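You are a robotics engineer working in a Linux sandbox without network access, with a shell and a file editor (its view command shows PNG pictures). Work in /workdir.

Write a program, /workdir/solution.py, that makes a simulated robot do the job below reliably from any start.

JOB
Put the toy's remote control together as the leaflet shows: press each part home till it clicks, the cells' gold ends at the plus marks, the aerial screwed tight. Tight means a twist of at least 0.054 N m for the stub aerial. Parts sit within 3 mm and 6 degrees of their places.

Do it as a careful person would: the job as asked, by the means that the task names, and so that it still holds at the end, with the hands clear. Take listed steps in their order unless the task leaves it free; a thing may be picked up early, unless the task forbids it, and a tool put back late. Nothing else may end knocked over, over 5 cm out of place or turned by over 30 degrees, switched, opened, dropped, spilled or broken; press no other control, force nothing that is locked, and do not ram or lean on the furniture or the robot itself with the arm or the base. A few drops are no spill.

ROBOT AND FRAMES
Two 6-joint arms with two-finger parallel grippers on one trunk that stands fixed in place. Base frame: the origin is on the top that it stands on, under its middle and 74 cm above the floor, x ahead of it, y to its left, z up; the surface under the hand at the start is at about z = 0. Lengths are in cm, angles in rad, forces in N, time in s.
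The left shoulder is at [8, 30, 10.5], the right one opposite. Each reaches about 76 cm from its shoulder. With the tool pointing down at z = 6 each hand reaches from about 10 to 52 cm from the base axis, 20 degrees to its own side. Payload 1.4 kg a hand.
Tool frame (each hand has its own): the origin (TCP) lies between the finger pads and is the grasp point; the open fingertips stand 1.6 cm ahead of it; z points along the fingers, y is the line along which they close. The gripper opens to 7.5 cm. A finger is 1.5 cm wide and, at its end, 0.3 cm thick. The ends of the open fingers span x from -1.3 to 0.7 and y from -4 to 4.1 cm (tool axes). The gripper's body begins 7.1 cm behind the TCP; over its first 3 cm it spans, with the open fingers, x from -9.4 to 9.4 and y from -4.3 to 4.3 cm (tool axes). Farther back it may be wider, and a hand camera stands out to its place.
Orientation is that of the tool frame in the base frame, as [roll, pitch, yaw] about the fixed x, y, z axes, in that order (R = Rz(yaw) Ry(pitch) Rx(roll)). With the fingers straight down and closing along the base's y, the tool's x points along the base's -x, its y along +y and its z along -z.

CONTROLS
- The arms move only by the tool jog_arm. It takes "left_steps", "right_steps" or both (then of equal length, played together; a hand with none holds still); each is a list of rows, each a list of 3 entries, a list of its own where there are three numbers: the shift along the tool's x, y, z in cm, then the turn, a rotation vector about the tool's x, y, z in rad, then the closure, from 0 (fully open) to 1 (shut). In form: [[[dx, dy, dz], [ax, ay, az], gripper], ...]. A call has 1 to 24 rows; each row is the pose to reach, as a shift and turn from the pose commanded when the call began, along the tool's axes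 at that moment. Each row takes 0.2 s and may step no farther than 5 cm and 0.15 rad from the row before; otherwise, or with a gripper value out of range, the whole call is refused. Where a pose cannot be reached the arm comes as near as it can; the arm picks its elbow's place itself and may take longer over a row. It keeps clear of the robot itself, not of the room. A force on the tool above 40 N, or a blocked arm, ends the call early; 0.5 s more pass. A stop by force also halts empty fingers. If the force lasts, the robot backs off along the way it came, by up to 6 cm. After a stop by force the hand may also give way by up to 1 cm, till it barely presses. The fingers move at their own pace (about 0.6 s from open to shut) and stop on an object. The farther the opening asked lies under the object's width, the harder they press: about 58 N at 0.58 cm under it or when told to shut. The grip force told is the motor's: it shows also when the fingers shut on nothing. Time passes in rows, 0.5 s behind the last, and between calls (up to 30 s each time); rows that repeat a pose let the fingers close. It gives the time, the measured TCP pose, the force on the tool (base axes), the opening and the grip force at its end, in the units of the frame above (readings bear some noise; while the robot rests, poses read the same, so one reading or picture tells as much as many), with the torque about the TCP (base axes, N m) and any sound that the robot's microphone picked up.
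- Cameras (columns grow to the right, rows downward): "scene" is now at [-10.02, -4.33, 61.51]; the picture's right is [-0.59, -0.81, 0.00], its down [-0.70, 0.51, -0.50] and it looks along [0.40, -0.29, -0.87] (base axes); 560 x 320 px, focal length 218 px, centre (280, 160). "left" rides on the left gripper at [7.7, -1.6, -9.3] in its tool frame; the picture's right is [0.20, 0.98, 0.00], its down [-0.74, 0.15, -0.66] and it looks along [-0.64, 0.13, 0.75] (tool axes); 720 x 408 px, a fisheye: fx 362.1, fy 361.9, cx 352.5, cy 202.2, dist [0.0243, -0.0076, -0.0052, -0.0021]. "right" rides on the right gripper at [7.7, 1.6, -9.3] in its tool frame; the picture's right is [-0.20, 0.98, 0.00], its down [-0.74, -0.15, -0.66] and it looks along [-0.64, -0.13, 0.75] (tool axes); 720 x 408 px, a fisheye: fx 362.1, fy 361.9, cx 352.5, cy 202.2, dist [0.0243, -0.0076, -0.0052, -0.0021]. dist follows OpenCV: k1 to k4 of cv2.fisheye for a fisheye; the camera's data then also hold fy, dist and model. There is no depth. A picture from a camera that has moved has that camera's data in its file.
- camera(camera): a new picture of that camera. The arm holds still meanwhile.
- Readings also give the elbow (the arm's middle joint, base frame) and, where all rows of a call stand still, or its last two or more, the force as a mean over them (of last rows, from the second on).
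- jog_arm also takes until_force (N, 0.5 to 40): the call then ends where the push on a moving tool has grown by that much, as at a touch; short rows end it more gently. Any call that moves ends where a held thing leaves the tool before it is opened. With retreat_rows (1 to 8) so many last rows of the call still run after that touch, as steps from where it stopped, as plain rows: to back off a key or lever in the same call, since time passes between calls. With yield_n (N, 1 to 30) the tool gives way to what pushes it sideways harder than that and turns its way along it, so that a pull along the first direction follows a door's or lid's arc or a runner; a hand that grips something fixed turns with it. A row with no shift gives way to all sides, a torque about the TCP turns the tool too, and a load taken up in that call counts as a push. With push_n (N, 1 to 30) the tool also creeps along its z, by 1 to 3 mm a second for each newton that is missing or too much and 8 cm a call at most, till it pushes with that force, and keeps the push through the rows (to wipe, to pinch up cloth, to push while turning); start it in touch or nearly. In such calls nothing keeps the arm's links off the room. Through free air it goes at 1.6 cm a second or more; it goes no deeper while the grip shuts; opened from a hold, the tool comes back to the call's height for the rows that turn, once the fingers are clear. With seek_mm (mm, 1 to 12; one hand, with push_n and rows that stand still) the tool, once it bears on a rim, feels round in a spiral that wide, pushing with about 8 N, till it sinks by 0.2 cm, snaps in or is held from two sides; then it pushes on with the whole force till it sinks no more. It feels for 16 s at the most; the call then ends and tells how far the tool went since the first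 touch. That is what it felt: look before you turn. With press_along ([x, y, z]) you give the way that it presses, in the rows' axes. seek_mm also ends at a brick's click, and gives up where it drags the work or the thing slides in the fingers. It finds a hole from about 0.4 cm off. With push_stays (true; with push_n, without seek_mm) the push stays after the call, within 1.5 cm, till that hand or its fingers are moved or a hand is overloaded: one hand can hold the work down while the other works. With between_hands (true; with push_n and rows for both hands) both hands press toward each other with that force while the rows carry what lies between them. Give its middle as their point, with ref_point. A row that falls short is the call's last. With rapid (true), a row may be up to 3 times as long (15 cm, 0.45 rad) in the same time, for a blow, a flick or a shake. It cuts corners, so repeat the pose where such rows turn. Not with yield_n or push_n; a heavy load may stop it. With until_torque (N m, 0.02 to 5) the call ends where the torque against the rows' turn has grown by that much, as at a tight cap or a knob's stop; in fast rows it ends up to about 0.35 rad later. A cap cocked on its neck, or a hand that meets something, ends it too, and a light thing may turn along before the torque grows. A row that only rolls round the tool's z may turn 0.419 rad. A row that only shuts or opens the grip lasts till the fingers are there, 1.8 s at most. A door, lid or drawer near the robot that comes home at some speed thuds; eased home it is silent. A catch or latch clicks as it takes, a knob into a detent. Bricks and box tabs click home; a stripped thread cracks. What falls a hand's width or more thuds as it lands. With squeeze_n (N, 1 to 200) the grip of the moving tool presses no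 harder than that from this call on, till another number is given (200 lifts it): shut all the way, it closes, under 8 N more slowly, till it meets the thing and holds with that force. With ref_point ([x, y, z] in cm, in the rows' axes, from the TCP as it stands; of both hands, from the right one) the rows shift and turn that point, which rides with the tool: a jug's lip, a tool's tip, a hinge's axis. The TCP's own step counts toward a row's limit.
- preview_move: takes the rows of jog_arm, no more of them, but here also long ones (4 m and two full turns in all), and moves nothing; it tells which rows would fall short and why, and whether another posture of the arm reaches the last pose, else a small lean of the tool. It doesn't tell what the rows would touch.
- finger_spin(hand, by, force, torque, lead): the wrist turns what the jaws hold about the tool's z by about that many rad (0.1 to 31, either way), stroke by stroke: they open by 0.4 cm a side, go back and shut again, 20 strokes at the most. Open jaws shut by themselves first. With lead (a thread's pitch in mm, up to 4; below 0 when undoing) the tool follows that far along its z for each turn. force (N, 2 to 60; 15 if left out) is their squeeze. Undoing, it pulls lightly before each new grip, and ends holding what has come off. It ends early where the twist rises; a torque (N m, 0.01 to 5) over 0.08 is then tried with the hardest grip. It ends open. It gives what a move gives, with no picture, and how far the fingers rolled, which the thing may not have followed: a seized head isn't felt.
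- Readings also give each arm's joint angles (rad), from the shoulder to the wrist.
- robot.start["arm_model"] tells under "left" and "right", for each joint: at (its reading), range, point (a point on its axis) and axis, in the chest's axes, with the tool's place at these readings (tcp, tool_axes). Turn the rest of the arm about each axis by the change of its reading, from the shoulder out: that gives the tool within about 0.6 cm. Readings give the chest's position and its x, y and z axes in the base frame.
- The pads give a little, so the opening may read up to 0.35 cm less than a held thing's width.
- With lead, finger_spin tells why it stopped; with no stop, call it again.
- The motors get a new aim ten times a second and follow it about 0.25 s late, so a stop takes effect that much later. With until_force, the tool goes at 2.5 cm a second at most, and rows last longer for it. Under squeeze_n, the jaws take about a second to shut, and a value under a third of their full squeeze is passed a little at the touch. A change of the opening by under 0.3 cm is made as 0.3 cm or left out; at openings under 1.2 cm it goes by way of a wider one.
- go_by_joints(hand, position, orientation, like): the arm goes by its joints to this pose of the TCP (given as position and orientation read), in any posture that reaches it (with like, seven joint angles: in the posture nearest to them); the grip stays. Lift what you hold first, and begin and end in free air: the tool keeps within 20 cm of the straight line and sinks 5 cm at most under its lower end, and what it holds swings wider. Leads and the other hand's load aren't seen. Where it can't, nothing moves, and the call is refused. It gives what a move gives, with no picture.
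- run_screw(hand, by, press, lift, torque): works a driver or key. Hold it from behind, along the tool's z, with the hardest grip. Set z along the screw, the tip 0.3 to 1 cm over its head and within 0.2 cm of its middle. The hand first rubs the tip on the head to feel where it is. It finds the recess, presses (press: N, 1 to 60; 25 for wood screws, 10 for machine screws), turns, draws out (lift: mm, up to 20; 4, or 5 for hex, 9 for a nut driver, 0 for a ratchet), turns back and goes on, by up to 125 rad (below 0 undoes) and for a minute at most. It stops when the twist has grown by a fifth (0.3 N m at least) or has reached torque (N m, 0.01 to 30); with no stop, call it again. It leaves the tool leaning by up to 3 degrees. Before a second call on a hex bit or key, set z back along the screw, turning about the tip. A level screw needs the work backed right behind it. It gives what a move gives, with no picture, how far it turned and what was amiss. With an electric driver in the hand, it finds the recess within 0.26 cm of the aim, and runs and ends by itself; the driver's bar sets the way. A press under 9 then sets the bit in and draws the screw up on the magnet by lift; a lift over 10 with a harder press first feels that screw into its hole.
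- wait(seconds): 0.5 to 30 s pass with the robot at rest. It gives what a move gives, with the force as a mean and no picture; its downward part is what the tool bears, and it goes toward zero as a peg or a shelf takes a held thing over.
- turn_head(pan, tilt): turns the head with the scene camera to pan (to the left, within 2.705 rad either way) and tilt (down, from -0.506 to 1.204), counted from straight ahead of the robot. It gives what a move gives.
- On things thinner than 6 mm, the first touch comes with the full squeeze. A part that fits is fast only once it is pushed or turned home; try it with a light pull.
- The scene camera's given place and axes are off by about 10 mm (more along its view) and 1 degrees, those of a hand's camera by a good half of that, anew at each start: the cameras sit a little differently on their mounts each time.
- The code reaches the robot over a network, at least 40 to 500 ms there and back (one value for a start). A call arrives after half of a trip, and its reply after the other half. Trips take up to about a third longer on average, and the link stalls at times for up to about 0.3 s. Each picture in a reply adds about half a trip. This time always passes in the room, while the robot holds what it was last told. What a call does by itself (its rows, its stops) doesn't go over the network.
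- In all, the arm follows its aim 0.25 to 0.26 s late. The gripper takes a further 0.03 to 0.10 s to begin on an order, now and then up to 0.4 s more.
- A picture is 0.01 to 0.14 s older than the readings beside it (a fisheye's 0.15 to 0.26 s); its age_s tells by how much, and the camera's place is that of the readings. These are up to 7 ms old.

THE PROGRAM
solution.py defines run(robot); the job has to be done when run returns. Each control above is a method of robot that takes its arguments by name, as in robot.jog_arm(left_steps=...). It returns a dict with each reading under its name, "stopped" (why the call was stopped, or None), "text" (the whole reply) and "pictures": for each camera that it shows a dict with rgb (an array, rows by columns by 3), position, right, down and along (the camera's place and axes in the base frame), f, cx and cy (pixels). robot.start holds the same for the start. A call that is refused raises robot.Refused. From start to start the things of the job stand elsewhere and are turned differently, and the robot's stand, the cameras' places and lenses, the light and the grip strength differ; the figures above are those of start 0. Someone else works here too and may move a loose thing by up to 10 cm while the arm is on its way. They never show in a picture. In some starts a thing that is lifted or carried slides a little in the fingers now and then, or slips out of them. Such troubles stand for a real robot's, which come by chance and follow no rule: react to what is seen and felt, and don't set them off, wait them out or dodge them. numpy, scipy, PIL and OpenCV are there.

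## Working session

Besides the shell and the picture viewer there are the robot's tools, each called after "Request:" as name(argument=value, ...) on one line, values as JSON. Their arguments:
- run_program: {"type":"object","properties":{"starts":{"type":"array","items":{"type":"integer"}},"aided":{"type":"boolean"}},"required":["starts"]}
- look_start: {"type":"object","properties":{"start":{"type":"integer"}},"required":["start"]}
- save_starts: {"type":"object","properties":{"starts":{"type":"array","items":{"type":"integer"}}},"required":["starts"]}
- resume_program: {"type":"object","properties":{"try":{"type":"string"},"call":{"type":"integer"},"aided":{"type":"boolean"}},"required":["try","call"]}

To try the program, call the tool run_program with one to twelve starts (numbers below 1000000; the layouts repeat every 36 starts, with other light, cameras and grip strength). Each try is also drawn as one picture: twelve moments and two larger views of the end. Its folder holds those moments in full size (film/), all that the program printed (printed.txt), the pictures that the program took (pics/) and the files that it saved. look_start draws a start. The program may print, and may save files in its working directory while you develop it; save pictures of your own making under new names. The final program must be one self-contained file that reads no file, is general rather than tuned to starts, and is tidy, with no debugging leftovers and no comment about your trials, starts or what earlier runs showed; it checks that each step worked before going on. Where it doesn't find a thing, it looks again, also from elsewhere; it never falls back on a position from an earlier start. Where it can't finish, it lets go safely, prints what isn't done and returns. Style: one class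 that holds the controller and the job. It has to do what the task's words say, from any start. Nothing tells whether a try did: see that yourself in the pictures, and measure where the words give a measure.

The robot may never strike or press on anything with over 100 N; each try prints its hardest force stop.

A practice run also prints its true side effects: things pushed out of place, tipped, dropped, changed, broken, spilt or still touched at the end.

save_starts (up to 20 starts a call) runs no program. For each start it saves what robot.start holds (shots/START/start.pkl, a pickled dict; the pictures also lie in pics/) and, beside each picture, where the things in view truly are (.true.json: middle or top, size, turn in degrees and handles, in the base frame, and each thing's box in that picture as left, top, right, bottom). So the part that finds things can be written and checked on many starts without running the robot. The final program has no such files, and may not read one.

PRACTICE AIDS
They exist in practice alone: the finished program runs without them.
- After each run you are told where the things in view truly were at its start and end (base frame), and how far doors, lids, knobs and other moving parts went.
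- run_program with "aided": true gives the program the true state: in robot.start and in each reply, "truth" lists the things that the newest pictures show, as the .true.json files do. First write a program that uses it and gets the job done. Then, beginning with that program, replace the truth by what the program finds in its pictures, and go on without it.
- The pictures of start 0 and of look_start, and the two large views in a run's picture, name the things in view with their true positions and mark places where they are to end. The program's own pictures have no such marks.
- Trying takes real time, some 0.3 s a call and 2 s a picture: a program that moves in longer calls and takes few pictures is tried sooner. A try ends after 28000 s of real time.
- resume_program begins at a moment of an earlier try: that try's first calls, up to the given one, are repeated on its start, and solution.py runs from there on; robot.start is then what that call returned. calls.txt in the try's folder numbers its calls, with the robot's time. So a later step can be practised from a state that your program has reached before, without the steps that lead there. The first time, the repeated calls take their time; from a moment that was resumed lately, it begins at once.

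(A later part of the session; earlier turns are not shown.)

```bash
cd /workdir && cat src/e_motion.py src/f_look.py
```

```text
# ---------------------------------------------------------------- the controller and the job

class Assembler:
    """Drives the two arms and does the job. A step that goes wrong raises RuntimeError."""

    def __init__(self, robot):
        self.robot = robot
        self.reading = robot.start
        self.random = np.random.default_rng(1)
        self.arms = {}
        for hand in HANDS:
            arm = self.arms[hand] = arm_of(robot.start["arm_model"][hand], np.array(robot.start["chest position"]))
            arm.hand, arm.closure, arm.held, arm.spread = hand, 0.0, None, np.eye(6) * 0.035 ** 2
        self.things, self.sightings, self.groups = [], [], 0
        self.room = [(flat(-2, 0), (-5, -5, 0), (5, 5, 2.5)), (flat(-2, 0), (-5, -2.5, 0), (2.5, 2.5, 70))]
        self.room += [(flat(*arm.points[0, :2]), (-4, -10.5, 0), (4, 10.5, 2)) for arm in self.arms.values()]

    # ------------------------------------------------------------ where the arms are

    def other(self, arm):
        return self.arms[HANDS[1 - HANDS.index(arm.hand)]]

    def joints(self, arm):
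        """The true joint angles as far as they are known: the readings and the fitted offsets."""
        return backward(arm, tool_of(self.reading, arm.hand)) + arm.bias

    def tool(self, arm):
        return forward(arm, self.joints(arm))

    def opening(self, arm):
        return self.reading[arm.hand + "_opening"]

    def boxes(self, skip=()):
        return [(t.pose, t.kind.low, t.box_top if t.name == "case" else t.kind.high)
                for t in self.things if t.pose is not None and t.holder is None and not any(t is s for s in skip)]

    def balls(self, arm, joints, opening=None):
        """Centres and radii of balls around the links and the gripper's body."""
        body, _ = hand_balls(arm.hand, self.opening(arm) if opening is None else opening)
        links, tools = arm_balls(arm, joints)
        return np.concatenate([links, carry_all(tools, body[:, :3])], -2), np.r_[arm.radii, body[:, 3]]

    def clearance(self, arm, joints, opening=None, skip=(), load=True, partner=True):
        """Two gaps for each posture: of the whole arm from the room, and of the fingers and load from the parts."""
        opening = self.opening(arm) if opening is None else opening
        joints = np.where(np.isnan(joints), arm.home, joints)
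        centres, radii = self.balls(arm, joints, opening)
        tips = hand_balls(arm.hand, opening)[1]
        if load and arm.held is not None:
            part = arm.held.kind
            grid = lattice(np.eye(3), (part.high - part.low) / 2, (4, 1, 1)) + (part.high + part.low) / 2
            tips = np.vstack([tips, np.c_[carry(arm.held.in_tool, grid), np.zeros(len(grid))]])
        ends = carry_all(forward(arm, joints), tips[:, :3])
        boxes = self.boxes(skip)
        moving, sizes = np.concatenate([centres[:, 1:], ends], 1), np.r_[radii[1:], tips[:, 3]]
        links = len(arm.radii)
        hand, upper = slice(links - 1, None), np.flatnonzero(arm.links < 2)
        gaps = [(box_gaps(self.room, moving) - sizes).min(1),
                (np.minimum(box_gaps(boxes, centres[:, 1:]), centres[:, 1:, 2]) - radii[1:]).min(1),
                ball_gaps(moving[:, hand], sizes[hand], centres[:, upper], radii[upper]) - 1,
                (centres[:, 4, :2] - arm.points[0, :2]) @ (1, 1j) * np.exp(-1j * joints[:, 0]) - 8]
        other = self.other(arm)
        others, other_radii = self.balls(other, self.joints(other))
        if partner:
            other_tips = hand_balls(other.hand, self.opening(other))[1][::3]
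            others = np.vstack([others, carry(self.tool(other), other_tips[:, :3])])
            gaps.append(ball_gaps(moving, sizes, others, np.r_[other_radii, other_tips[:, 3]]) - 1)
        else:
            gaps.append(ball_gaps(moving, sizes, others[:1], other_radii[:1]) - 2)
        near = (np.minimum(box_gaps(boxes, ends), ends[..., 2] + (len(skip) > 0) * 9) - tips[:, 3]).min(1)
        return np.real(gaps).min(0), near

    # ------------------------------------------------------------ moving

    def call(self, control, **arguments):
        try:
            reply = getattr(self.robot, control)(**arguments)
        except self.robot.Refused as refusal:
            raise RuntimeError(f"{control} was refused: {refusal}") from None
        if "left_position" in reply:
            self.reading = reply
        return reply

    def jog(self, arm, rows, **options):
        """Plays rows of twists along the tool's axes."""
        steps = [[[float(v) for v in row[:3]], [float(v) for v in row[3:]], float(arm.closure)] for row in rows]
        return self.call("jog_arm", **{arm.hand + "_steps": steps}, **options)

    def play(self, arm, path, stride=3.5, **options):
        """Follows a dense path of true joint angles that begins where the arm is."""
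        poses = forward(arm, path - arm.bias)
        start, rows = poses[0], paced(poses, stride)
        while rows:
            reply = self.jog(arm, [offset(start, row) for row in rows[:24]], **options)
            if reply["stopped"] or "out of reach" in reply["text"]:
                return False
            start, rows = rows[:24][-1], rows[24:]
        return True

    def move(self, arm, goal, stride=2.0, within=0.25, **options):
        """Moves the tool straight to a pose and corrects what the readings show it has missed."""
        for _ in range(4):
            miss = offset(self.tool(arm), goal)
            count = int(max(np.linalg.norm(miss[:3]), 20 * np.linalg.norm(miss[3:]))) + 1
            path = backward(arm, glide(self.tool(arm), goal, count))
            if leeway(arm, path).min() < -0.01:
                raise RuntimeError("a pose is out of reach")
            if not self.play(arm, np.vstack([self.joints(arm), path]), stride, **options):
                return False
            miss = offset(self.tool(arm), goal)
            if np.linalg.norm(miss[:3]) < within and np.linalg.norm(miss[3:]) < 0.03:
                break
        return True

    def rise(self, arm, height):
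        """Lifts the tool by up to that much, as far as the arm reaches."""
        for _ in range(2):
            start = self.tool(arm)
            lifts = glide(start, shifted(start, height * EZ), 12)
            count = int(np.cumprod(leeway(arm, backward(arm, lifts)) > 0).sum())
            if not count or self.move(arm, lifts[count - 1], within=0.6):
                return

    def route(self, arm, goal, margin):
        """A joint path to the goal that keeps clear, found among random postures around the direct way."""
        start = self.joints(arm)
        needs = [min(gaps.min() - 0.3, most) for gaps, most in zip(self.clearance(arm, np.array([start, goal])), margin)]

        def free(postures):
            room, near = self.clearance(arm, postures)
            return (room >= needs[0]) & (near >= needs[1])

        def between(a, b):
            return np.linspace(a, b, int(np.max(abs(b - a) * (25, 25, 20, 12, 12, 8))) + 3)

        if free(between(start, goal)).all():
            return between(start, goal)
        shares = np.clip(self.random.uniform(-0.3, 1.3, (400, 1)), 0, 1)
        scatter = self.random.normal(size=(400, 6)) * self.random.uniform(0.1, 1, (400, 1)) * (0.4, 0.5, 0.5, 0.4, 0.2, 0.6)
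        nodes = start + shares * (goal - start) + scatter
        nodes = nodes[(leeway(arm, nodes) > 0.04) & (nodes[:, 2] > 0.7)]
        nodes = np.vstack([start, goal, nodes[free(nodes)][:70]])
        costs = np.linalg.norm((nodes[:, None] - nodes) * (1, 1, 1, 0.6, 0.6, 0.3), axis=2) + 0.1
        checked = {}
        for _ in range(400):
            before = dijkstra(costs, indices=1, return_predecessors=True)[1]
            if before[0] < 0:
                break
            legs = [(0, before[0])]
            while legs[-1][1] != 1:
                legs.append((legs[-1][1], before[legs[-1][1]]))
            for a, b in legs:
                if (a, b) not in checked:
                    checked[a, b] = free(between(nodes[a], nodes[b])).all()
                if not checked[a, b]:
                    costs[a, b] = costs[b, a] = 0
                    break
            else:
                return np.vstack([between(nodes[a], nodes[b]) for a, b in legs])
        return None

    def go(self, arm, goal):
        """Takes the arm through free air to true joint angles."""
        for _ in range(3):
            path = self.route(arm, goal, (3.0, 2.5))
            path = self.route(arm, goal, (1.2, 1.0)) if path is None else path
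            if path is not None and self.play(arm, path):
                return
            self.rise(arm, 2)
        raise RuntimeError(f"the {arm.hand} arm finds no way")

    def make_room(self, arm, postures):
        """Folds the other arm away if it stands near any of these postures."""
        other = self.other(arm)
        centres, radii = self.balls(arm, np.asarray(postures))
        centres, radii = centres.reshape(-1, 3), np.tile(radii, len(centres))
        if other.held is not None or ball_gaps(*self.balls(other, self.joints(other)), centres, radii) > 8:
            return
        parks = np.array([(yaw, swing, bend, 1.0, PI / 2, 0) for yaw in np.arange(-1.4, 1.5, 0.2)
                          for swing, bend in ((-0.7, 2.1), (-0.3, 1.7), (0.0, 1.6))])
        room, near = self.clearance(other, parks)
        gaps = np.minimum(ball_gaps(*self.balls(other, parks), centres, radii), 16)
        self.go(other, parks[np.argmax(gaps + 6 * np.minimum(room, 3) + 6 * np.minimum(near, 3) - 2 * abs(parks[:, 0]))])

    def travel(self, arm, goal):
        joints = backward(arm, goal)
        if leeway(arm, joints) < 0:
            raise RuntimeError("a pose is out of reach")
        self.make_room(arm, np.linspace(self.joints(arm), joints, 4))
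        self.go(arm, joints)

    def set_opening(self, arm, opening):
        arm.closure = float(np.clip(1 - opening / 7.5, 0, 1))
        return self.jog(arm, [np.zeros(6)])

    def grip(self, arm, force):
        arm.closure = 1.0
        self.jog(arm, [np.zeros(6)], squeeze_n=force)
        return self.jog(arm, [np.zeros(6)] * 2)

    # ------------------------------------------------------------ looking with the hands

    def calibrate_camera(self, arm, picture):
        """Finds where the camera sits on its hand from the outline of the open fingers."""
        arm.white = table_colour(picture)
        given = inverse(camera_of(picture)) @ tool_of(self.reading, arm.hand)
        shot = develop(picture, arm.white, None)
        shot.hidden[335:] = True
        fingers = finger_solids(self.opening(arm))
        _, guess = search(shot, fingers, [DARK], given, lattice(np.eye(3), (1.2, 1.2, 1.6), (6, 6, 4)), count=600)
        result = fit([(shot, fingers, [])], guess, belief(given, [0.5, 0.5, 0.6] + [0.012] * 3), (10, 7, 5, 3, 2, 1.5))
        arm.mount = inverse(result.pose)
        return result.quality > 0.55

    def snap(self, arm, floor=None):
        """A new picture; floor is the height of the thing in view, if the fingers have just felt it."""
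        picture = self.call("camera", camera=arm.hand)["pictures"][arm.hand]
        shot = develop(picture, arm.white, self.tool(arm) @ arm.mount)
        shot.arm, shot.joints, shot.floor = arm, self.joints(arm) - arm.bias, floor
        shot.fingers = finger_solids(self.opening(arm)), inverse(arm.mount)
        shot.hidden = paint(shot, *shot.fingers)
        shot.hidden[345:] = True
        return shot

    def solids(self, thing):
        """A thing's solids; the case's include what has been fitted to it."""
        if thing.name != "case":
            return thing.kind.solids
        fitted = [moved(t.seated, t.kind.solids) for t in self.things if t.seated is not None]
        return sum(fitted, thing.kind.solids + thing.marks)

    def in_front(self, shot, thing):
        """What may hide a thing, with poses in the camera's frame."""
        view = inverse(shot.camera)
        others = [(t.kind.solids, view @ t.pose) for t in self.things
                  if t is not thing and t.holder is None and t.seated is None and t.pose is not None and t.seen
                  and t.name != "rest" and t.name != "case" and np.linalg.norm(t.pose[:3, 3] - thing.pose[:3, 3]) < 12]
        held = shot.arm.held
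        if held is not None and held is not thing:
            others.append((held.kind.solids, inverse(shot.arm.mount) @ held.in_tool))
        return others

    def lying_belief(self, shot, thing, T):
        """A thing lies flat, as far as the arm's own pose is known."""
        world = shot.camera @ T
        level = flat(*world[:2, 3], thing.height if shot.floor is None else shot.floor, yaw_of(world))
        J = np.kron(np.eye(2), level[:3, :3].T) @ jacobian(shot.arm, shot.joints + shot.arm.bias, world[:3, 3])
        own = [3, 3, 0.15, 0.01, 0.01, 0.5] if not thing.perched else [3, 3, 0.6, 0.01, 0.25, 0.5]
        if shot.floor is not None:
            J[2], own[2] = 0, 0.02
        spread = J @ shot.arm.spread @ J.T + np.diag(np.square(own))
        return Rec(pose=inverse(shot.camera) @ level, information=np.linalg.inv(spread), rise=np.sqrt(spread[2, 2]))

    def rate(self, shot, thing, T, prior, spans=(6, 4, 2.5, 1.5)):
        """Fits a thing's edges, beginning at T in the camera's frame, and rates the fit by edges and colours."""
        solids = self.solids(thing)
        result = fit([(shot, solids, [])], T, prior, spans)
        result.score = likeness(shot, probes_of(solids, result.pose, 2000), thing.kind.colours, result.pose[None], 0.05)[0]
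        result.merit = result.score + result.quality if result.count > 15 else 0.0
        return result

    def examine(self, shot, thing, guess, reach, turn):
        """The best fit of a thing that lies within reach and turn of a guessed pose."""
        solids, colours, period = self.solids(thing), thing.kind.colours, thing.kind.period
        view = inverse(shot.camera)
        T = view @ guess
        shot = Rec(**vars(shot))
        for body in self.in_front(shot, thing):
            shot.hidden = shot.hidden | paint(shot, *body, grow=1)
        results = [self.rate(shot, thing, T, self.lying_belief(shot, thing, T))] if turn < 1 else []
        if results and results[0].quality > 0.72 and results[0].score > 0.5:
            return results[0]
        axes = np.c_[view[:3, :2], unit(T[:3, 3]) / abs(view[:3, 2] @ unit(T[:3, 3]))]
        rise = self.lying_belief(shot, thing, T).rise
        size = (thing.kind.high - thing.kind.low)[:2].max()
        step = 0.09 if size > 10 else 0.26
        count = int(min(turn, period / 2) / step)
        _, T = search(shot, solids, colours, T, lattice(axes, (reach, reach, 0), (6, 6, 0)), np.arange(-count, count + 1) * step)
        for flip in (0, PI) if count * step > 2 and size > 4 else (0,):
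            shifts = lattice(axes, (reach / 5, reach / 5, 1.5 * rise), (4, 4, 2 if rise > 0.3 else 0))
            _, fine = search(shot, solids, colours, T @ flat(0, 0, 0, flip), shifts,
                             np.array([0, -1, 1]) * step / 3 if period else (0,), 500)
            results.append(self.rate(shot, thing, fine, self.lying_belief(shot, thing, fine)))
        return max(results, key=lambda result: result.merit)

    def locate(self, shot, thing, reach=1.5, turn=0.2, anywhere=False):
        """Finds a thing near where it was last seen, else anywhere in the picture, and notes its pose."""
        def good(result):
            world = shot.camera @ result.pose
            taken = any(t is not thing and t.kind is thing.kind and t.pose is not None and t.holder is None
                        and np.linalg.norm(t.pose[:2, 3] - world[:2, 3]) < 1.2 for t in self.things)
            return result.quality > 0.45 and result.score > 0.25 and result.merit > 0.9 and not taken

        results = [self.examine(shot, thing, thing.pose, reach, turn if thing.seen else PI)]
        if anywhere and not (good(results[0]) and results[0].merit > 1.2):
            size = (thing.kind.high - thing.kind.low)[:2].max()
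            for spot in self.patches(shot, thing)[:3]:
                results.append(self.examine(shot, thing, flat(*spot, thing.height), 0.6 + size / 4, PI))
        results = [result for result in results if good(result)]
        if not results:
            return None
        best = max(results, key=lambda r: r.merit)
        self.note(shot, thing, best)
        return best

    def patches(self, shot, thing):
        """Where patches of a thing's colours and about its size lie, the nearest to its last place first."""
        extent = thing.kind.high - thing.kind.low
        spots = []
        for pixels in blobs(shot, thing.kind.colours, 40):
            spot = on_plane(shot.lens, shot.camera, pixels.mean(0), thing.height + min(extent[2] / 2, 0.8))
            area = len(pixels) * (np.linalg.norm(spot - shot.camera[:3, 3]) / shot.lens.focal[0]) ** 2
            if 0.15 < area / (extent[0] * max(extent[1:])) < 2.5 and np.linalg.norm(spot[:2] - thing.pose[:2, 3]) < 22:
                spots.append(spot[:2])
        return sorted(spots, key=lambda spot: np.linalg.norm(spot - thing.pose[:2, 3]))

    def note(self, shot, thing, result):
        """Takes a sighting into the things' poses and into the arm's calibration."""
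        arm = shot.arm
        seen = shot.camera @ result.pose
        J = jacobian(arm, shot.joints + arm.bias, seen[:3, 3])
        doubt = np.sqrt(np.trace((J @ arm.spread @ J.T)[:2, :2]))
        if thing.group is None or np.linalg.norm(seen[:2, 3] - thing.pose[:2, 3]) > 0.8 + 2 * doubt:
            self.groups += 1
            thing.group = self.groups
        if result.quality > 0.55 and not thing.perched and shot.floor is None:
            noise = np.linalg.inv(result.information + 1e-3 * np.eye(6)) * 4 + np.diag([0.1 ** 2] * 3 + [0.006 ** 2] * 3)
            self.sightings = self.sightings[:24] + self.sightings[24:][-50:] + [Rec(
                hand=arm.hand, joints=shot.joints, in_tool=arm.mount @ result.pose, height=thing.height,
                group=thing.group, information=np.linalg.inv(noise))]
            spread = solve_biases(self.arms, self.sightings)
            for k, hand in enumerate(HANDS):
                self.arms[hand].spread = spread[6 * k:6 * k + 6, 6 * k:6 * k + 6]
            shot.camera = forward(arm, shot.joints + arm.bias) @ arm.mount
        self.put(thing, shot.camera @ result.pose)
        thing.seen = True

    def put(self, thing, T):
        thing.pose = T
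        if thing.name == "case":
            for part in self.things:
                if part.seated is not None:
                    part.pose = T @ part.seated

    def viewpoints(self, arm, point, distance, headings, leans):
        """Tool poses from which the camera has the point just beyond the fingertips."""
        sight = arm.mount[:3, :3] @ unit((0, -0.22, 1))
        bearing = np.arctan2(*(point - arm.points[0])[1::-1])
        poses = []
        for heading, lean in zip(headings, leans):
            turn = rotation(bearing * EZ) @ rotation((lean[0], -lean[1], 0)) @ rotation(heading * EZ) @ DOWN
            poses.append(pose(point - turn @ (sight * distance + arm.mount[:3, 3]), turn))
        return np.array(poses)

    def vantage(self, arm, point, distance=20, heading=0.0, lean=(0.0, 0.1)):
        """The clear pose for a look at the point that is nearest to the one asked, or None."""
        options = np.array([(h, side, ahead) for h in np.arange(-1.8, 1.9, 0.45) for side in (0, -0.3, 0.3)
                            for ahead in (-0.3, -0.1, 0.1, 0.3, 0.5, 0.75)])
        poses = self.viewpoints(arm, point, distance, options[:, 0], options[:, 1:])
        joints = backward(arm, poses)
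        room, near = self.clearance(arm, joints, partner=self.other(arm).held is not None)
        costs = 0.4 * abs(options[:, 0] - heading) + abs(options[:, 1:] - lean).sum(1) + 0.3 * np.maximum(3 - room, 0)
        costs[(leeway(arm, joints) < 0.05) | (room < 1.5) | (near < 1.5)] = np.inf
        return poses[costs.argmin()] if np.isfinite(costs.min()) else None

    def measure_held(self, shot, loose=False):
        """Fits the pose of the part in the fingers, which is near its anchor unless it has slid."""
        arm = shot.arm
        part, view = arm.held, inverse(arm.mount)
        axes = view[:3, :3]
        T = view @ part.in_tool
        if not loose:
            pitch = 0.03 if part.kind.high[0] > 2 else 0.008
            return self.rate(shot, part, T, belief(view @ part.anchor, [0.15, 0.06, 0.02, 0.008, pitch, 0.012], axes), (4, 2.5, 1.5))
        _, guess = search(shot, self.solids(part), part.kind.colours, T, lattice(axes, (1.2, 0.1, 0.6), (8, 1, 3)))
        return self.rate(shot, part, guess, belief(T, [0.5, 0.08, 0.3, 0.02, 0.2, 0.02], axes), (8, 6, 4, 2.5, 1.5))
```

```bash
cd /workdir && cat src/g_handle.py dev/x2.py dev/devcls.py
```

```text
    # ------------------------------------------------------------ picking and placing

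    def awkwardness(self, arm, tools, opening, skip, lift=4.5):
        """What it costs to come straight down to each tool pose; infinite where that can't be done."""
        stack = np.stack([shifted(tools, height * EZ) for height in (0, lift / 3, lift)])
        joints = backward(arm, stack)
        slack = leeway(arm, joints).min(0)
        costs = np.where(slack > 0.03, 4 * np.maximum(0.2 - slack, 0), np.inf)
        able = np.isfinite(costs)
        if able.any():
            room, near = [gaps.reshape(3, -1).min(0) for gaps in self.clearance(
                arm, joints[:, able].reshape(-1, 6), opening, skip, load=False, partner=self.other(arm).held is not None)]
            costs[able] += np.where((room > 0.7) & (near > 0.08),
                                    0.4 * np.maximum(3 - room, 0) + 2 * np.maximum(0.6 - near, 0), np.inf)
        return costs

    def reaches(self, arm, thing, holds, T):
        """For each hold on a thing at T: its cost and the opening to come with."""
        tools = T @ np.array([hold.tool for hold in holds])
        openings = np.minimum(holds[0].width + np.array([holds[0].spare, 0.75]), 7.5)
        costs = np.array([self.awkwardness(arm, tools, opening, [thing]) + extra for opening, extra in zip(openings, (0, 0.4))])
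        return costs.min(0), openings[costs.argmin(0)]

    def plan(self, thing, goals, skip, arms=None, across=None):
        """The best arm, hold and goal for taking a thing straight to one of the goals, or None."""
        holds, plans = GRASPS[thing.name], []
        tools = np.array([hold.tool for hold in holds])
        for arm in arms or self.arms.values():
            costs, openings = self.reaches(arm, thing, holds, thing.pose)
            costs += [hold.cost for hold in holds]
            for index, goal in enumerate(goals):
                total = costs if across is None else np.where(abs((goal @ tools)[:, :3, 1] @ across) > 0.98, costs, np.inf)
                able = np.isfinite(total)
                if not able.any():
                    continue
                total = total.copy()
                total[able] += self.awkwardness(arm, goal @ tools[able], holds[0].width + 0.6, [thing] + skip)
                best = total.argmin()
                plans.append(Rec(arm=arm, hold=holds[best], opening=openings[best], goal=index, cost=total[best]))
        return min([plan for plan in plans if np.isfinite(plan.cost)], key=lambda plan: plan.cost, default=None)

    def look_at(self, arm, thing, **view):
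        tool = self.vantage(arm, carry(thing.pose, (0, 0, 0.5)), **view)
        if tool is None:
            return None
        self.travel(arm, tool)
        return self.locate(self.snap(arm), thing, 3.0, 0.3, anywhere=True)

    def press(self, arm, force, rows=6, **options):
        """Creeps straight down till the tool bears with that force; tells whether something clicked."""
        down = -self.tool(arm)[2, :3]
        reply = self.jog(arm, [np.zeros(6)] * rows, push_n=force, press_along=down.tolist(), **options)
        return "snap" in reply["text"] or "click" in reply["text"]

    def lowest_tip(self, arm):
        corners = [(x, side * (self.opening(arm) / 2 + 0.15), TIP) for x in (-0.3, 0.7) for side in (1, -1)]
        return carry(self.tool(arm), corners)[:, 2].min()

    def sight(self, arm, thing, floor=None):
        """Finds a thing anew from where the hand is, keeping the turn that the plan counts on."""
        before = thing.pose
        if self.locate(self.snap(arm, floor), thing, anywhere=True) is None:
            raise RuntimeError(f"the {thing.name} is not where it was")
        turn = yaw_of(thing.pose) - yaw_of(before)
        period = thing.kind.period
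        self.put(thing, thing.pose @ flat(0, 0, 0, (wrap(turn, period) if period else 0) - turn))

    def pick(self, thing, plan, force=55):
        arm, hold = plan.arm, plan.hold
        self.set_opening(arm, plan.opening)
        self.travel(arm, shifted(thing.pose @ hold.tool, 4.5 * EZ))
        for height in (2.2, 0.0 if hold.ground is None else 0.2):
            self.sight(arm, thing)
            self.move(arm, shifted(thing.pose @ hold.tool, height * EZ), within=0.15)
        if hold.ground is not None:
            self.press(arm, 2.5)
            self.sight(arm, thing, self.lowest_tip(arm) - hold.ground)
            self.move(arm, thing.pose @ hold.tool, within=0.15)
        self.grip(arm, force)
        in_tool = inverse(self.tool(arm)) @ thing.pose
        self.trace("hold", offset(inverse(hold.tool), in_tool))
        if abs(self.opening(arm) - hold.width + 0.1) > 0.35:
            raise RuntimeError(f"the grip on the {thing.name} failed")
        ideal = inverse(hold.tool)
        slip = np.r_[(in_tool - ideal)[:3, 3], rotvec(in_tool[:3, :3] @ ideal[:3, :3].T)] * (1, 0, 1, 0, 1, 0)
        arm.held, thing.holder, thing.group = thing, arm.hand, None
        thing.in_tool = thing.anchor = pose(ideal[:3, 3] + slip[:3], rotation(slip[3:]) @ ideal[:3, :3])
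        self.rise(arm, 4.5)

    def set_down(self, arm, goal):
        """Sets the part in the fingers on the table."""
        tool = goal @ inverse(arm.held.in_tool)
        self.travel(arm, shifted(tool, 4.5 * EZ))
        self.move(arm, shifted(tool, 0.7 * EZ))
        self.press(arm, 2.5)
        self.let_go(arm, 1.2)
        self.rise(arm, 4.5)

    def check_held(self, shot):
        part = shot.arm.held
        if self.opening(shot.arm) < 0.6:
            raise RuntimeError(f"the {part.name} has slipped out")
        result = self.measure_held(shot)
        if result.merit < 1.2:
            wider = self.measure_held(shot, True)
            if wider.merit > result.merit + 0.15:
                result, part.anchor = wider, shot.arm.mount @ wider.pose
        part.in_tool = shot.arm.mount @ result.pose

    def compare(self, arm, seat):
        """How far the part in the fingers is from a pose in the case's frame, by one picture of both."""
        shot = self.snap(arm)
        self.check_held(shot)
        if self.locate(shot, self.case, anywhere=True) is None:
            raise RuntimeError("the case is not where it was")
        miss = offset(self.case.pose @ seat, self.tool(arm) @ arm.held.in_tool)
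        self.trace("miss", miss)
        return miss

    def steer(self, arm, seat, tolerance, tries):
        for _ in range(tries):
            miss = self.compare(arm, seat)
            if np.hypot(miss[0], abs(miss[1]) + arm.held.kind.high[0] * abs(miss[5])) < tolerance and abs(miss[2]) < 0.15:
                return
            self.move(arm, self.case.pose @ seat @ inverse(arm.held.in_tool))

    def learn_depth(self, arm, excess):
        """The part bore on something that much earlier than expected: it lies farther along the line of sight."""
        part = arm.held
        sight = part.in_tool[:3, 3] - arm.mount[:3, 3]
        part.in_tool = part.anchor = shifted(part.in_tool, sight * excess / -(self.tool(arm)[2, :3] @ sight))

    def insert(self, arm, place, seat):
        """Taps the part on its place till it sinks onto its pins, and presses it till it clicks."""
        part = arm.held
        self.travel(arm, shifted(self.case.pose @ seat @ inverse(part.in_tool), max(4.5, place.rim + 3) * EZ))
        self.steer(arm, shifted(seat, (place.rim + 1.2) * EZ), 0.3, 2)
        for number, (along, across) in enumerate(TAPS):
            axes = (inverse(self.case.pose) @ self.tool(arm))[:2, :2]
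            self.steer(arm, shifted(seat, (*axes @ (along, across), place.rim + 0.25)), 0.06, 4)
            self.press(arm, 3, 6 + int(4 * place.rim))
            height = self.compare(arm, seat)[2]
            if height < place.entered or number % 3 == 2:
                if any(self.press(arm, force) for force in (14, 20, 27)):
                    return True
                self.press(arm, 3)
                height = self.compare(arm, seat)[2]
            self.move(arm, shifted(self.tool(arm), (place.rim + 0.35 - min(height, place.rim)) * EZ))
            if part.kind.high[0] < 2:
                self.learn_depth(arm, np.clip(0.7 * (height - place.rim), -0.2, 0.3))
        return False

    def let_go(self, arm, extra=0.7):
        part = arm.held
        self.put(part, self.tool(arm) @ part.in_tool)
        opening = min(self.opening(arm) + extra, 7.5)
        for _ in range(3):
            if not self.set_opening(arm, opening)["stopped"] and self.opening(arm) > opening - 0.3:
                break
        arm.held = part.holder = part.group = None
def variants(th, seat):
    p = th.kind.period or PI / 6
    return [seat @ flat(0, 0, 0, a) for a in np.arange(0, 2 * PI - .01, p)]
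def nearest(d, th): return min(d.arms.values(), key=lambda a: np.linalg.norm(a.points[0, :2] - th.pose[:2, 3]))
def stand(d, th):
    th.seen = False; d.look_at(nearest(d, th), th)
    goals = [(flat(*th.pose[:2, 3], 0, yaw), e) for yaw in ROUND for e in (0.37, 0.55)]
    poses = [up @ pose((0, -1, 0), e * EX) @ pose((0, 1, 0)) @ inverse(LYING) for up, e in goals]
    p = d.plan(th, poses, [])
    log('stand plan', p and (p.arm.hand, p.cost, goals[p.goal][1]))
    d.pick(th, p); d.set_down(p.arm, poses[p.goal])
    th.name, th.kind, th.pose = 'switch', KINDS['switch'], goals[p.goal][0]
def insert(d, pl):
    name = pl.name; log('=====', name)
    if name == 'switch':
        th = d.get('lying switch'); stand(d, th)
    else: th = [t for t in d.things if t.name == name and t.seated is None][0]
    d.look_at(nearest(d, th), th)
    seats = variants(th, pl.pose); skip = [d.case] + [t for t in d.things if t.seated is not None]
    p = d.plan(th, [d.case.pose @ s for s in seats], skip, across=None if pl.free else d.case.pose[:3, 1])
    if p is None: log('no plan'); return
    arm = p.arm; seat = seats[p.goal]; log('plan', arm.hand, fmt(p.hold.tool), p.cost, p.opening)
    d.pick(th, p); d.checkpoint()
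    if not d.insert(arm, pl, seat): raise RuntimeError('no snap')
    d.press(arm, 1.5); d.let_go(arm); d.rise(arm, 4.5)
    th.seated = seat; d.put(d.case, d.case.pose); shot = d.snap(arm); d.locate(shot, d.case); log('truth', d.truth_rel(name)); d.checkpoint()
def run(robot):
    d, fresh = make(robot)
    try:
        d.begin()
        for arm in d.arms.values(): d.tune(arm, d.case)
        for pl in PLACES:
            for k in range(2):
                try: insert(d, pl); break
                except RuntimeError as e:
                    log('ERR', e)
                    if 'slipped' not in str(e): raise
                    arm = [a for a in d.arms.values() if a.held][0]; th = arm.held; old = th.pose; d.let_go(arm, 4); th.pose = old; th.seen = False
                    if th.name == 'switch': raise
    except Exception: log(traceback.format_exc())


import pickle, time, traceback, os
np.set_printoptions(suppress=True, linewidth=200, precision=2)
TN = {'remote control case': 'case', 'parts rest': 'rest', 'circuit board': 'board', 'lever switch': 'lying switch', 'horn button': 'button', 'radio module': 'module',
      'face cover': 'face cover', 'lever knob': 'knob', 'stub aerial': 'aerial', 'battery cell': 'cell', 'battery cover': 'battery cover'}
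LOG = open('log.txt', 'w')
def log(*a):
    print(*a, file=LOG); LOG.flush()
def fmt(T): return np.r_[T[:3, 3], np.degrees(Rotation.from_matrix(T[:3, :3]).as_euler('xyz'))].round(2).tolist()
def tw(o): return f'{o[:3].round(2).tolist()} {np.degrees(o[3:]).round(1).tolist()}'
class Dev(Assembler):
    n = 0; calls = 0; truth = []
    def call(self, control, **a):
        r = super().call(control, **a); self.calls += 1
        if control == 'camera':
            self.picture = r['pictures'][a['camera']]; self.truth = r.get('truth', [])
        else:
            extra = [l for l in r['text'].split('\n') if not l.startswith(('t:', 'stops so far', 'left_', 'right_', 'chest', 'head', 'left joints', 'right joints'))]
            if extra or r['stopped']: log('   !!', self.calls, r['stopped'], extra)
        return r
    def grip(self, arm, force):
        r = super().grip(arm, force); log('   grip', f'c{self.calls}', self.opening(arm), r[arm.hand + '_gripper_force'], r[arm.hand + '_ft_force']); return r
    def snap(self, arm, floor=None):
        shot = super().snap(arm, floor); shot.n = self.n; shot.truth = self.truth
        pickle.dump(dict(picture=self.picture, truth=self.truth, reading={k: v for k, v in self.reading.items() if k not in ('pictures', 'arm_model')}, hand=arm.hand, arms=self.arms, things=self.things, call=self.calls), open(f'snap{self.n:03d}.pkl', 'wb'))
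        self.n += 1
        return shot
    def locate(self, shot, thing, *a, **k):
        r = super().locate(shot, thing, *a, **k)
        log(f' loc {shot.n} c{self.calls} {shot.arm.hand[0]} {thing.name}', None if r is None else f'q{r.quality:.2f} s{r.score:.2f} n{r.count} {fmt(thing.pose)}')
        if r is not None and shot.floor is not None:
            loose = fit([(shot, thing.kind.solids, [])], r.pose, belief(r.pose, [3, 3, 3, .01, .01, .5]), (2.5, 1.5, 1.5))
            log(f'   floor {shot.floor:.2f} size-based z {(shot.camera @ loose.pose)[2, 3] - shot.floor:.2f} dist {np.linalg.norm(r.pose[:3, 3]):.1f}')
        if r is not None: pickle.dump((thing.name, self.solids(thing), r.pose), open(f'fit{shot.n:03d}.pkl', 'ab'))
        return r
    def measure_held(self, shot, *a, **k):
        r = super().measure_held(shot, *a, **k); p = shot.arm.held
        log(f' held {shot.n} {p.name} {a} q{r.quality:.2f} s{r.score:.2f} n{r.count} d', tw(np.kron(np.eye(2), p.in_tool[:3, :3]) @ offset(p.in_tool, shot.arm.mount @ r.pose)), 'open', self.opening(shot.arm))
        pickle.dump((p.name, self.solids(p), r.pose), open(f'fit{shot.n:03d}.pkl', 'ab'))
        return r
    def truth_rel(self, name):
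        c = [t for t in self.truth if t['name'] == 'remote control case']
        if not c: return None
        C = inverse(flat(*c[0]['centre'][:2], 0, np.radians(c[0]['yaw'])))
        out = [(carry(C, t['centre']).round(2).tolist(), t['foot_top_z'], round(float(wrap(t['yaw'] - c[0]['yaw'], 360))), t['tilt']) for t in self.truth if TN.get(t['name'], '').endswith(name)]
        return [o for o in out if np.linalg.norm(o[0][:2]) < 8]
    def truth_survey(self, things):
        for t in things:
            n = TN.get(t['name'])
            if t['name'] == 'remote control leaflet':
                self.room.append((flat(*t['centre'][:2], 0, np.radians(t['yaw'])), (-21, -9.6, 0), (21, 9.6, 6))); self.room.append((flat(*t['centre'][:2], 0, np.radians(t['yaw'])), (-21, -6, 0), (21, 6, 27)))
            if n is None: continue
            th = new_thing(n, {'board': 1.5, 'aerial': 0.6, 'cell': t['centre'][2]}.get(n, 0.0)); th.pose = flat(*t['centre'][:2], th.height, np.radians(t['yaw']))
            self.things.append(th)
        self.case = self.get('case')
    def get(self, name, k=0): return [t for t in self.things if t.name == name][k]
    def trace(self, what, value): log('  ', what, tw(value) if np.shape(value) == (6,) else value)
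    def begin(self):
        for h, arm in self.arms.items(): log('cam', self.calibrate_camera(arm, self.robot.start['pictures'][h]))
        seen = {(t['name'], tuple(t['centre'])): t for t in self.robot.start['truth']}
        self.truth_survey(list(seen.values()))
    def tune(self, arm, thing):
        for heading, lean, dist in ((0, (0, .1), 20), (1.3, (.3, .3), 19), (-1.3, (-.3, -.1), 19), (0, (0, .5), 24), (0, (0, -0.1), 16)):
            self.look_at(arm, thing, distance=dist, heading=heading, lean=lean); log('   bias', np.degrees(arm.bias).round(1))
    def state(self, arm, tag):
        r = self.reading; h = arm.hand
        rel = inverse(self.case.pose) @ self.tool(arm) @ arm.held.in_tool if arm.held else inverse(self.case.pose) @ self.tool(arm) @ pose((0, 0, TIP))
        log('  ', tag, f'c{self.calls}', *np.round(fmt(rel), 2), 'F', *r[h + '_ft_force'], 'o', r[h + '_opening'])
    def compare(self, arm, seat):
        m = super().compare(arm, seat)
        if getattr(self, 'pressed', -9) == self.calls - 1: self.state(arm, 'TAP'); log('      truth', self.truth_rel(arm.held.name))
        return m
    def checkpoint(self):
        import copy
        ts = [Rec(**{k: v for k, v in vars(t).items() if k != 'kind'}) for t in self.things]
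        arms = {h: Rec(**dict(vars(a), held=None if a.held is None else [t is a.held for t in self.things].index(True))) for h, a in self.arms.items()}
        st = {k: v for k, v in vars(self).items() if k not in ('robot', 'things', 'case', 'arms', 'picture', 'truth', 'reading')}
        st.update(things=ts, arms=arms, reading={k: v for k, v in self.reading.items() if k not in ('pictures', 'arm_model')})
        pickle.dump(st, open(f'state{self.calls}.pkl', 'wb')); log('CHECKPOINT', self.calls)
    def press(self, arm, force, *a, **k):
        r = super().press(arm, force, *a, **k); self.pressed = self.calls; self.state(arm, f'press {force}'); return r
STATE = None
def make(robot):
    if STATE is None:
        d = Dev(robot); return d, True
    import base64, zlib
    d = Dev.__new__(Dev); vars(d).update(pickle.loads(zlib.decompress(base64.b64decode(STATE)))); d.robot = robot
    for t in d.things: t.kind = KINDS[t.name]
    for a in d.arms.values(): a.held = None if a.held is None else d.things[a.held]
    d.case = d.get('case'); return d, False
```

```bash
cd /workdir && cat dev/sweep.py dev/x1.py dev/x3.py dev/x4.py; ls runs; ls runs/010_* runs/011* | head -50; cat dev/lg.sh
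```

```text
exec(open("/workdir/dev/m_all.py").read().rsplit("if __name__",1)[0])
sys.path.insert(0,'/workdir/dev'); from kin import Arm
run=sys.argv[1]; s=int(run.split('start')[1]); st=pickle.load(open(f'shots/{s}/start.pkl','rb')); arm=Arm(st['arm_model']['right'],np.array([0,0,10.5]))
M=case(PC); out=[]; prev=None
for f,h,p,D in snaps('sweep',[run]):
    C=camera_of(p); tool=tool_of(D['prev'],h); fg=[(fing(7.5),inverse(C)@tool)]
    W=true_pose([t for t in D['r']['truth'] if 'case' in t['name']][0])
    T=coarse(p,M,inverse(C)@W,fg)[1] if prev is None else inverse(C)@prev
    T,q=refine(p,M,T,fg,Ws=(5,4,3,2,1.5,1.5)); prev=C@T
    qr=arm.ik(tool[:3,3],tool[:3,:3],np.array(D['prev']['right_joint angles'])[Arm.IDX])[0]; qc=arm.ik(*D['cmd'][h],qr)[0]
    out.append(dict(T=T,q=q,qr=qr,qc=qc,W=W,mount=inverse(tool)@C,q3=np.array(D['prev']['right_joint angles'])[Arm.IDX]))
pickle.dump(out,open(f'dev/sweep_{s}.pkl','wb'))
np.set_printoptions(linewidth=200,suppress=True)
for j in range(6):
    G=out[13*j:13*j+13]; cam=[g['W']@inverse(g['T']) for g in G]; P,A=arm.fk(G[0]['qr'],True)[2:]
    # true joint change from the case's shift in the picture
    tj=[]
    for g,c in zip(G,cam):
        def f(d):
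            q=g['qr'].copy(); q[j]+=d[0]
            pred=inverse(pose(*arm.fk(q))@g['mount'])@pose(*arm.fk(G[0]['qr']))@g['mount']@G[0]['T']
            return offset(pred,g['T'])*[1,1,.3,2,2,5]
        tj.append(least_squares(f,[0.]).x[0])
    print(j,'read-cmd',np.degrees([g['qr'][j]-g['qc'][j] for g in G]).round(2)); print('  true-read',np.degrees(tj).round(2),'q',min(g['q'] for g in G).round(2))
def run(robot):
    d = Dev(robot)
    try:
        d.begin()
        for arm in d.arms.values(): d.tune(arm, d.case)
        for name, seat, gap in (('board', flat(0, BOARD_ROW, 1.17), 0.7), ('button', flat(0, BOARD_ROW, 1.33), 0.7), ('module', flat(-1.9, BOARD_ROW, 1.33), 0.75)):
            th = d.get(name); log('=====', name)
            arm = min(d.arms.values(), key=lambda a: np.linalg.norm(a.points[0, :2] - th.pose[:2, 3]))
            d.look_at(arm, th)
            seats = [seat] + ([seat @ flat(0, 0, 0, PI)] if name == 'module' else [])
            skip = [d.case] + [t for t in d.things if t.seated is not None]
            if name == 'button':
                plans = [(d.plan(th, [d.case.pose @ seat @ flat(0, 0, 0, a)], skip), a) for a in ROUND]; 
                seats = [seat @ flat(0, 0, 0, a) for a in ROUND]
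            p = d.plan(th, [d.case.pose @ s for s in seats], skip)
            if p is None: log('no plan'); break
            arm = p.arm; seat = seats[p.goal]; log('plan', arm.hand, p.hold.yaw, p.cost, p.opening)
            d.pick(arm, th, p.hold, p.opening)
            d.travel(arm, shifted(d.case.pose @ seat @ inverse(th.in_tool), 4.5 * EZ))
            d.steer(arm, shifted(seat, 2 * EZ), 0.3, 2)
            d.steer(arm, shifted(seat, gap * EZ), 0.05)
            log('truth', d.truth_rel(name)); d.state(arm, 'before')
            for f in (3, 3, 8, 15, 25):
                d.jog(arm, [np.zeros(6)] * 6, push_n=f); d.state(arm, f'push {f}')
                d.snap(arm); log('truth', d.truth_rel(name))
            d.let_go(arm); d.rise(arm, 4)
            th.seated = seat; d.put(d.case, d.case.pose); shot = d.snap(arm); d.locate(shot, d.case); log('truth', d.truth_rel(name))
    except Exception: log(traceback.format_exc())
def run(robot):
    d, fresh = make(robot)
    try:
        d.begin()
        for arm in d.arms.values():
            d.look_at(arm, d.case); d.look_at(arm, d.case, heading=1.0, lean=(.2, .3))
            for name in ('case', 'face cover', 'battery cover'):
                th = d.get(name)
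                if np.linalg.norm(th.pose[:2, 3] - arm.points[0, :2]) > 44: continue
                d.look_at(arm, th)
                holds = [Rec(tool=grasp(x, 0.6, yaw), width=2 * th.kind.high[1], cost=0) for x in (0, -2, 2) for yaw in (0, PI)]
                c, o = d.reaches(arm, th, holds, th.pose)
                if not np.isfinite(c.min()): continue
                hold = holds[c.argmin()]; d.set_opening(arm, o[c.argmin()])
                d.travel(arm, shifted(th.pose @ hold.tool, 4.5 * EZ))
                for height in (2.2, 0.0):
                    d.sight(arm, th); d.move(arm, shifted(th.pose @ hold.tool, height * EZ))
                for f in (2.5, 2.5, 6):
                    d.press(arm, f); d.sight(arm, th)
                    corners = np.vstack([s.low for s in finger_solids(d.opening(arm))])
                    log('TIP', arm.hand, name, f, carry(inverse(th.pose) @ d.tool(arm), corners)[:, 2].min().round(2), 'fk', d.lowest_tip(arm).round(2), d.reading[arm.hand + '_ft_force'])
                d.rise(arm, 5); d.set_opening(arm, 7.5)
    except Exception: log(traceback.format_exc())
def run(robot):
    d, fresh = make(robot)
    try:
        arm = [a for a in d.arms.values() if a.held][0]; part = arm.held
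        d.grip(arm, 58)
        seat = flat(4.1, BOARD_ROW, 1.33, PI)
        def show(tag):
            t = d.reading['t']; shot = d.snap(arm); d.check_held(shot); d.locate(shot, d.case)
            d.state(arm, f'SEEN {tag} t{t}'); log('      truth', d.truth_rel(part.name), fmt(d.case.pose))
        for off in ((0.22, 0), (0, 0.22), (-0.2, -0.2)):
            for mode in ('seek', 2, 4):
                log('=====', off, mode)
                d.move(arm, shifted(d.tool(arm), 0.8 * EZ))
                d.steer(arm, shifted(seat, (*off, 0.85)), 0.1, 2)
                d.press(arm, 3); show('touch')
                if mode == 'seek':
                    d.press(arm, 8, seek_mm=5)
                else:
                    T = d.tool(arm); down = -T[2, :3]
                    for radii in (np.linspace(0.05, 0.3, 24), np.linspace(0.3, 0.5, 24)):
                        ang = np.arange(24) * 2 * PI / 8
                        pts = np.c_[radii * np.cos(ang), radii * np.sin(ang), np.zeros(24)]; pts[-1] = 0
                        d.jog(arm, [np.r_[p @ T[:3, :3], 0, 0, 0] for p in pts], push_n=mode, press_along=down.tolist())
                        d.state(arm, 'spiral')
                show('after')
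    except Exception: log(traceback.format_exc())
002_start1
004_start0
005_start0
006_start0
007_start23
008_start21
008_start25
008_start3
008_start32
008_start35
008_start6
009_start21
009_start3
010_start21
010_start3
010_start6
011_start21
011_start25
012_start21
012_start25
013_start25
014_start21
014_start25
015_start21
015_start25
016_start21
016_start25
016_start3
017_start21
017_start25
018_start21
019_start21
020_start21
020_start25
runs/010_start21:
calls.txt
film
film.png
log.pkl
pics
printed.txt
solution.py

runs/010_start3:
calls.txt
film
film.png
log.pkl
pics
printed.txt
solution.py

runs/010_start6:
calls.txt
film
film.png
log.pkl
pics
printed.txt
solution.py

runs/011_start21:
film
film.png
pics
printed.txt
solution.py

runs/011_start25:
film
film.png
pics
printed.txt
solution.py
#!/bin/sh
# lg.sh run [extra grep -v pattern]
cat /workdir/runs/$1/log.txt | cut -c1-${3:-200} | grep -v "^    [a-zA-Z~ ]*[~^]\| loc .*q0.[6-9]\| held .*q0.[5-9]\|   miss\|   bias\|^cam ${2:+\|$2}"
```

```bash
cd /workdir && grep -v "^ loc\|^ held" runs/020_start25/log.txt | tail -75 | cut -c1-170
```

```text
   miss [-0.13, 0.08, 0.54] [-2.4, -0.7, 0.3]
   TAP c82 -0.13 1.23 1.71 -2.41 -0.69 0.33 F -2.4 3.0 8.5 o 1.68
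      truth [([-0.08, 1.2, 2.3], [1.7, 2.9], 0, 3)]
   miss [0.05, -0.02, -0.34] [-1.5, -0.6, 0.2]
   miss [0.1, 0.04, -0.23] [-0.3, 0.6, -0.1]
   miss [0.06, 0.03, -0.27] [0.4, 0.3, -0.2]
   miss [0.11, -0.04, 0.04] [0.1, 0.0, 0.0]
   press 3 c96 -0.18 1.15 1.7 0.07 -0.22 0.15 F 0.2 0.7 2.2 o 1.68
   miss [-0.2, 0.04, 0.58] [0.0, -0.3, 0.1]
   TAP c97 -0.2 1.19 1.75 0.04 -0.34 0.09 F 0.2 0.7 2.2 o 1.68
      truth [([-0.18, 1.19, 2.4], [1.8, 2.9], 0, 1)]
   miss [-0.23, -0.13, 0.23] [0.4, -0.2, 0.2]
   miss [-0.02, -0.02, 0.22] [-0.7, -0.4, -0.5]
   miss [0.08, -0.04, -0.05] [0.1, -0.0, -0.2]
   miss [0.03, -0.03, -0.13] [-0.0, -0.0, 0.0]
   press 3 c110 0.13 1.06 1.7 -0.12 -0.12 -0.03 F 0.5 -0.7 3.4 o 1.68
   miss [0.15, -0.02, 0.59] [0.1, -0.3, 0.1]
   TAP c111 0.15 1.13 1.76 0.15 -0.27 0.06 F 0.5 -0.7 3.4 o 1.68
      truth [([0.12, 1.21, 2.4], [1.8, 3.0], 0, 1)]
   miss [0.21, -0.18, 0.08] [0.0, -0.0, 0.0]
   miss [0.03, -0.07, -0.03] [-0.1, -0.0, 0.1]
   miss [-0.14, 0.03, -0.02] [-0.0, -0.1, 0.1]
   miss [-0.11, 0.05, -0.02] [-0.1, -0.1, 0.1]
   press 3 c124 0.02 1.23 1.69 -0.09 -0.23 -0.37 F -0.3 -0.5 3.2 o 1.68
   miss [0.02, 0.15, 0.59] [0.0, -0.2, -0.3]
   TAP c125 0.02 1.3 1.76 0.04 -0.19 -0.33 F -0.3 -0.5 3.2 o 1.68
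      truth [([0.01, 1.3, 2.4], [1.8, 3.0], 0, 1)]
   press 14 c126 0.05 1.31 1.69 -0.2 -0.35 -0.22 F 3.6 -2.0 9.8 o 1.68
   press 20 c127 -0.03 1.2 1.54 -0.95 -0.85 -0.33 F 1.3 0.8 14.7 o 1.68
   press 27 c128 -0.05 1.16 1.45 -1.7 -0.88 -0.44 F 0.5 1.2 22.6 o 1.68
   press 3 c129 -0.05 1.18 1.58 -1.7 -0.88 -0.44 F -2.8 1.4 7.5 o 1.68
   miss [0.02, 0.14, 0.53] [-2.1, -0.8, -0.3]
   TAP c130 0.02 1.29 1.7 -2.09 -0.8 -0.27 F -2.8 1.4 7.5 o 1.68
      truth [([0.01, 1.3, 2.3], [1.7, 2.9], 0, 3)]
   miss [-0.04, 0.14, -0.77] [0.2, -0.3, -0.2]
   miss [-0.01, 0.11, -0.14] [-1.4, 0.2, 0.0]
   miss [0.09, -0.01, 0.06] [0.2, -0.2, 0.1]
   miss [-0.06, 0.01, -0.05] [0.4, 0.2, -0.0]
   press 3 c144 0.05 0.96 1.77 0.25 -0.0 -0.02 F 1.2 0.3 3.5 o 1.68
   miss [-0.0, -0.15, 0.63] [0.5, 0.0, -0.1]
   TAP c145 -0.0 1.0 1.8 0.5 0.03 -0.06 F 1.2 0.3 3.5 o 1.68
      truth [([0.03, 1.0, 2.4], [1.8, 3.0], 0, 1)]
   miss [0.15, -0.1, -0.07] [0.5, 0.2, -0.1]
   miss [-0.21, 0.06, 0.04] [-0.1, 0.1, -0.1]
   miss [-0.04, -0.04, 0.16] [-0.3, -0.3, -0.1]
   miss [-0.02, -0.05, 0.13] [-0.3, -0.3, -0.1]
   press 3 c158 -0.14 1.01 1.74 -0.13 -0.09 -0.06 F 0.3 -0.6 3.6 o 1.68
   miss [-0.12, -0.13, 0.62] [0.3, -0.1, -0.1]
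   TAP c159 -0.12 1.02 1.79 0.27 -0.08 -0.08 F 0.3 -0.6 3.6 o 1.68
      truth [([-0.08, 1.1, 2.4], [1.8, 3.0], 0, 1)]
   miss [-0.26, -0.19, 0.05] [0.0, 0.1, -0.0]
   miss [-0.16, -0.1, 0.05] [-0.1, 0.4, -0.1]
   miss [0.06, 0.06, -0.07] [-0.3, -0.2, -0.2]
   miss [0.03, 0.16, -0.08] [0.0, -0.1, -0.0]
   press 3 c171 0.41 1.07 1.69 -0.15 -0.53 -0.07 F -0.2 -0.4 3.3 o 1.68
   miss [0.43, 0.02, 0.56] [0.2, -0.4, 0.1]
   TAP c172 0.43 1.17 1.73 0.16 -0.42 0.13 F -0.2 -0.4 3.3 o 1.68
      truth [([0.42, 1.23, 2.3], [1.8, 2.9], 0, 1)]
   press 14 c173 0.46 1.16 1.65 -0.02 -0.71 0.18 F 2.3 -0.2 11.6 o 1.68
   press 20 c174 0.44 1.13 1.55 -0.78 -1.14 0.18 F 1.3 0.7 15.6 o 1.68
   press 27 c175 0.45 1.09 1.43 -1.07 -1.36 0.18 F 1.3 0.9 22.6 o 1.68
   press 3 c176 0.46 1.12 1.58 -0.84 -1.25 0.18 F -1.9 0.9 6.7 o 1.68
   miss [0.43, 0.03, 0.54] [-0.9, -0.6, 0.3]
   TAP c177 0.43 1.18 1.71 -0.86 -0.59 0.34 F -1.9 0.9 6.7 o 1.68
      truth [([0.42, 1.23, 2.3], [1.8, 2.9], 0, 2)]
ERR no snap
Traceback (most recent call last):
  File "solution.py", line 1412, in run
    try: insert(d, pl); break
         ~~~~~~^^^^^^^
  File "solution.py", line 1402, in insert
    if not d.insert(arm, pl, seat): raise RuntimeError('no snap')
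                                    ^^^^^^^^^^^^^^^^^^^^^^^^^^^^^
RuntimeError: no snap
```

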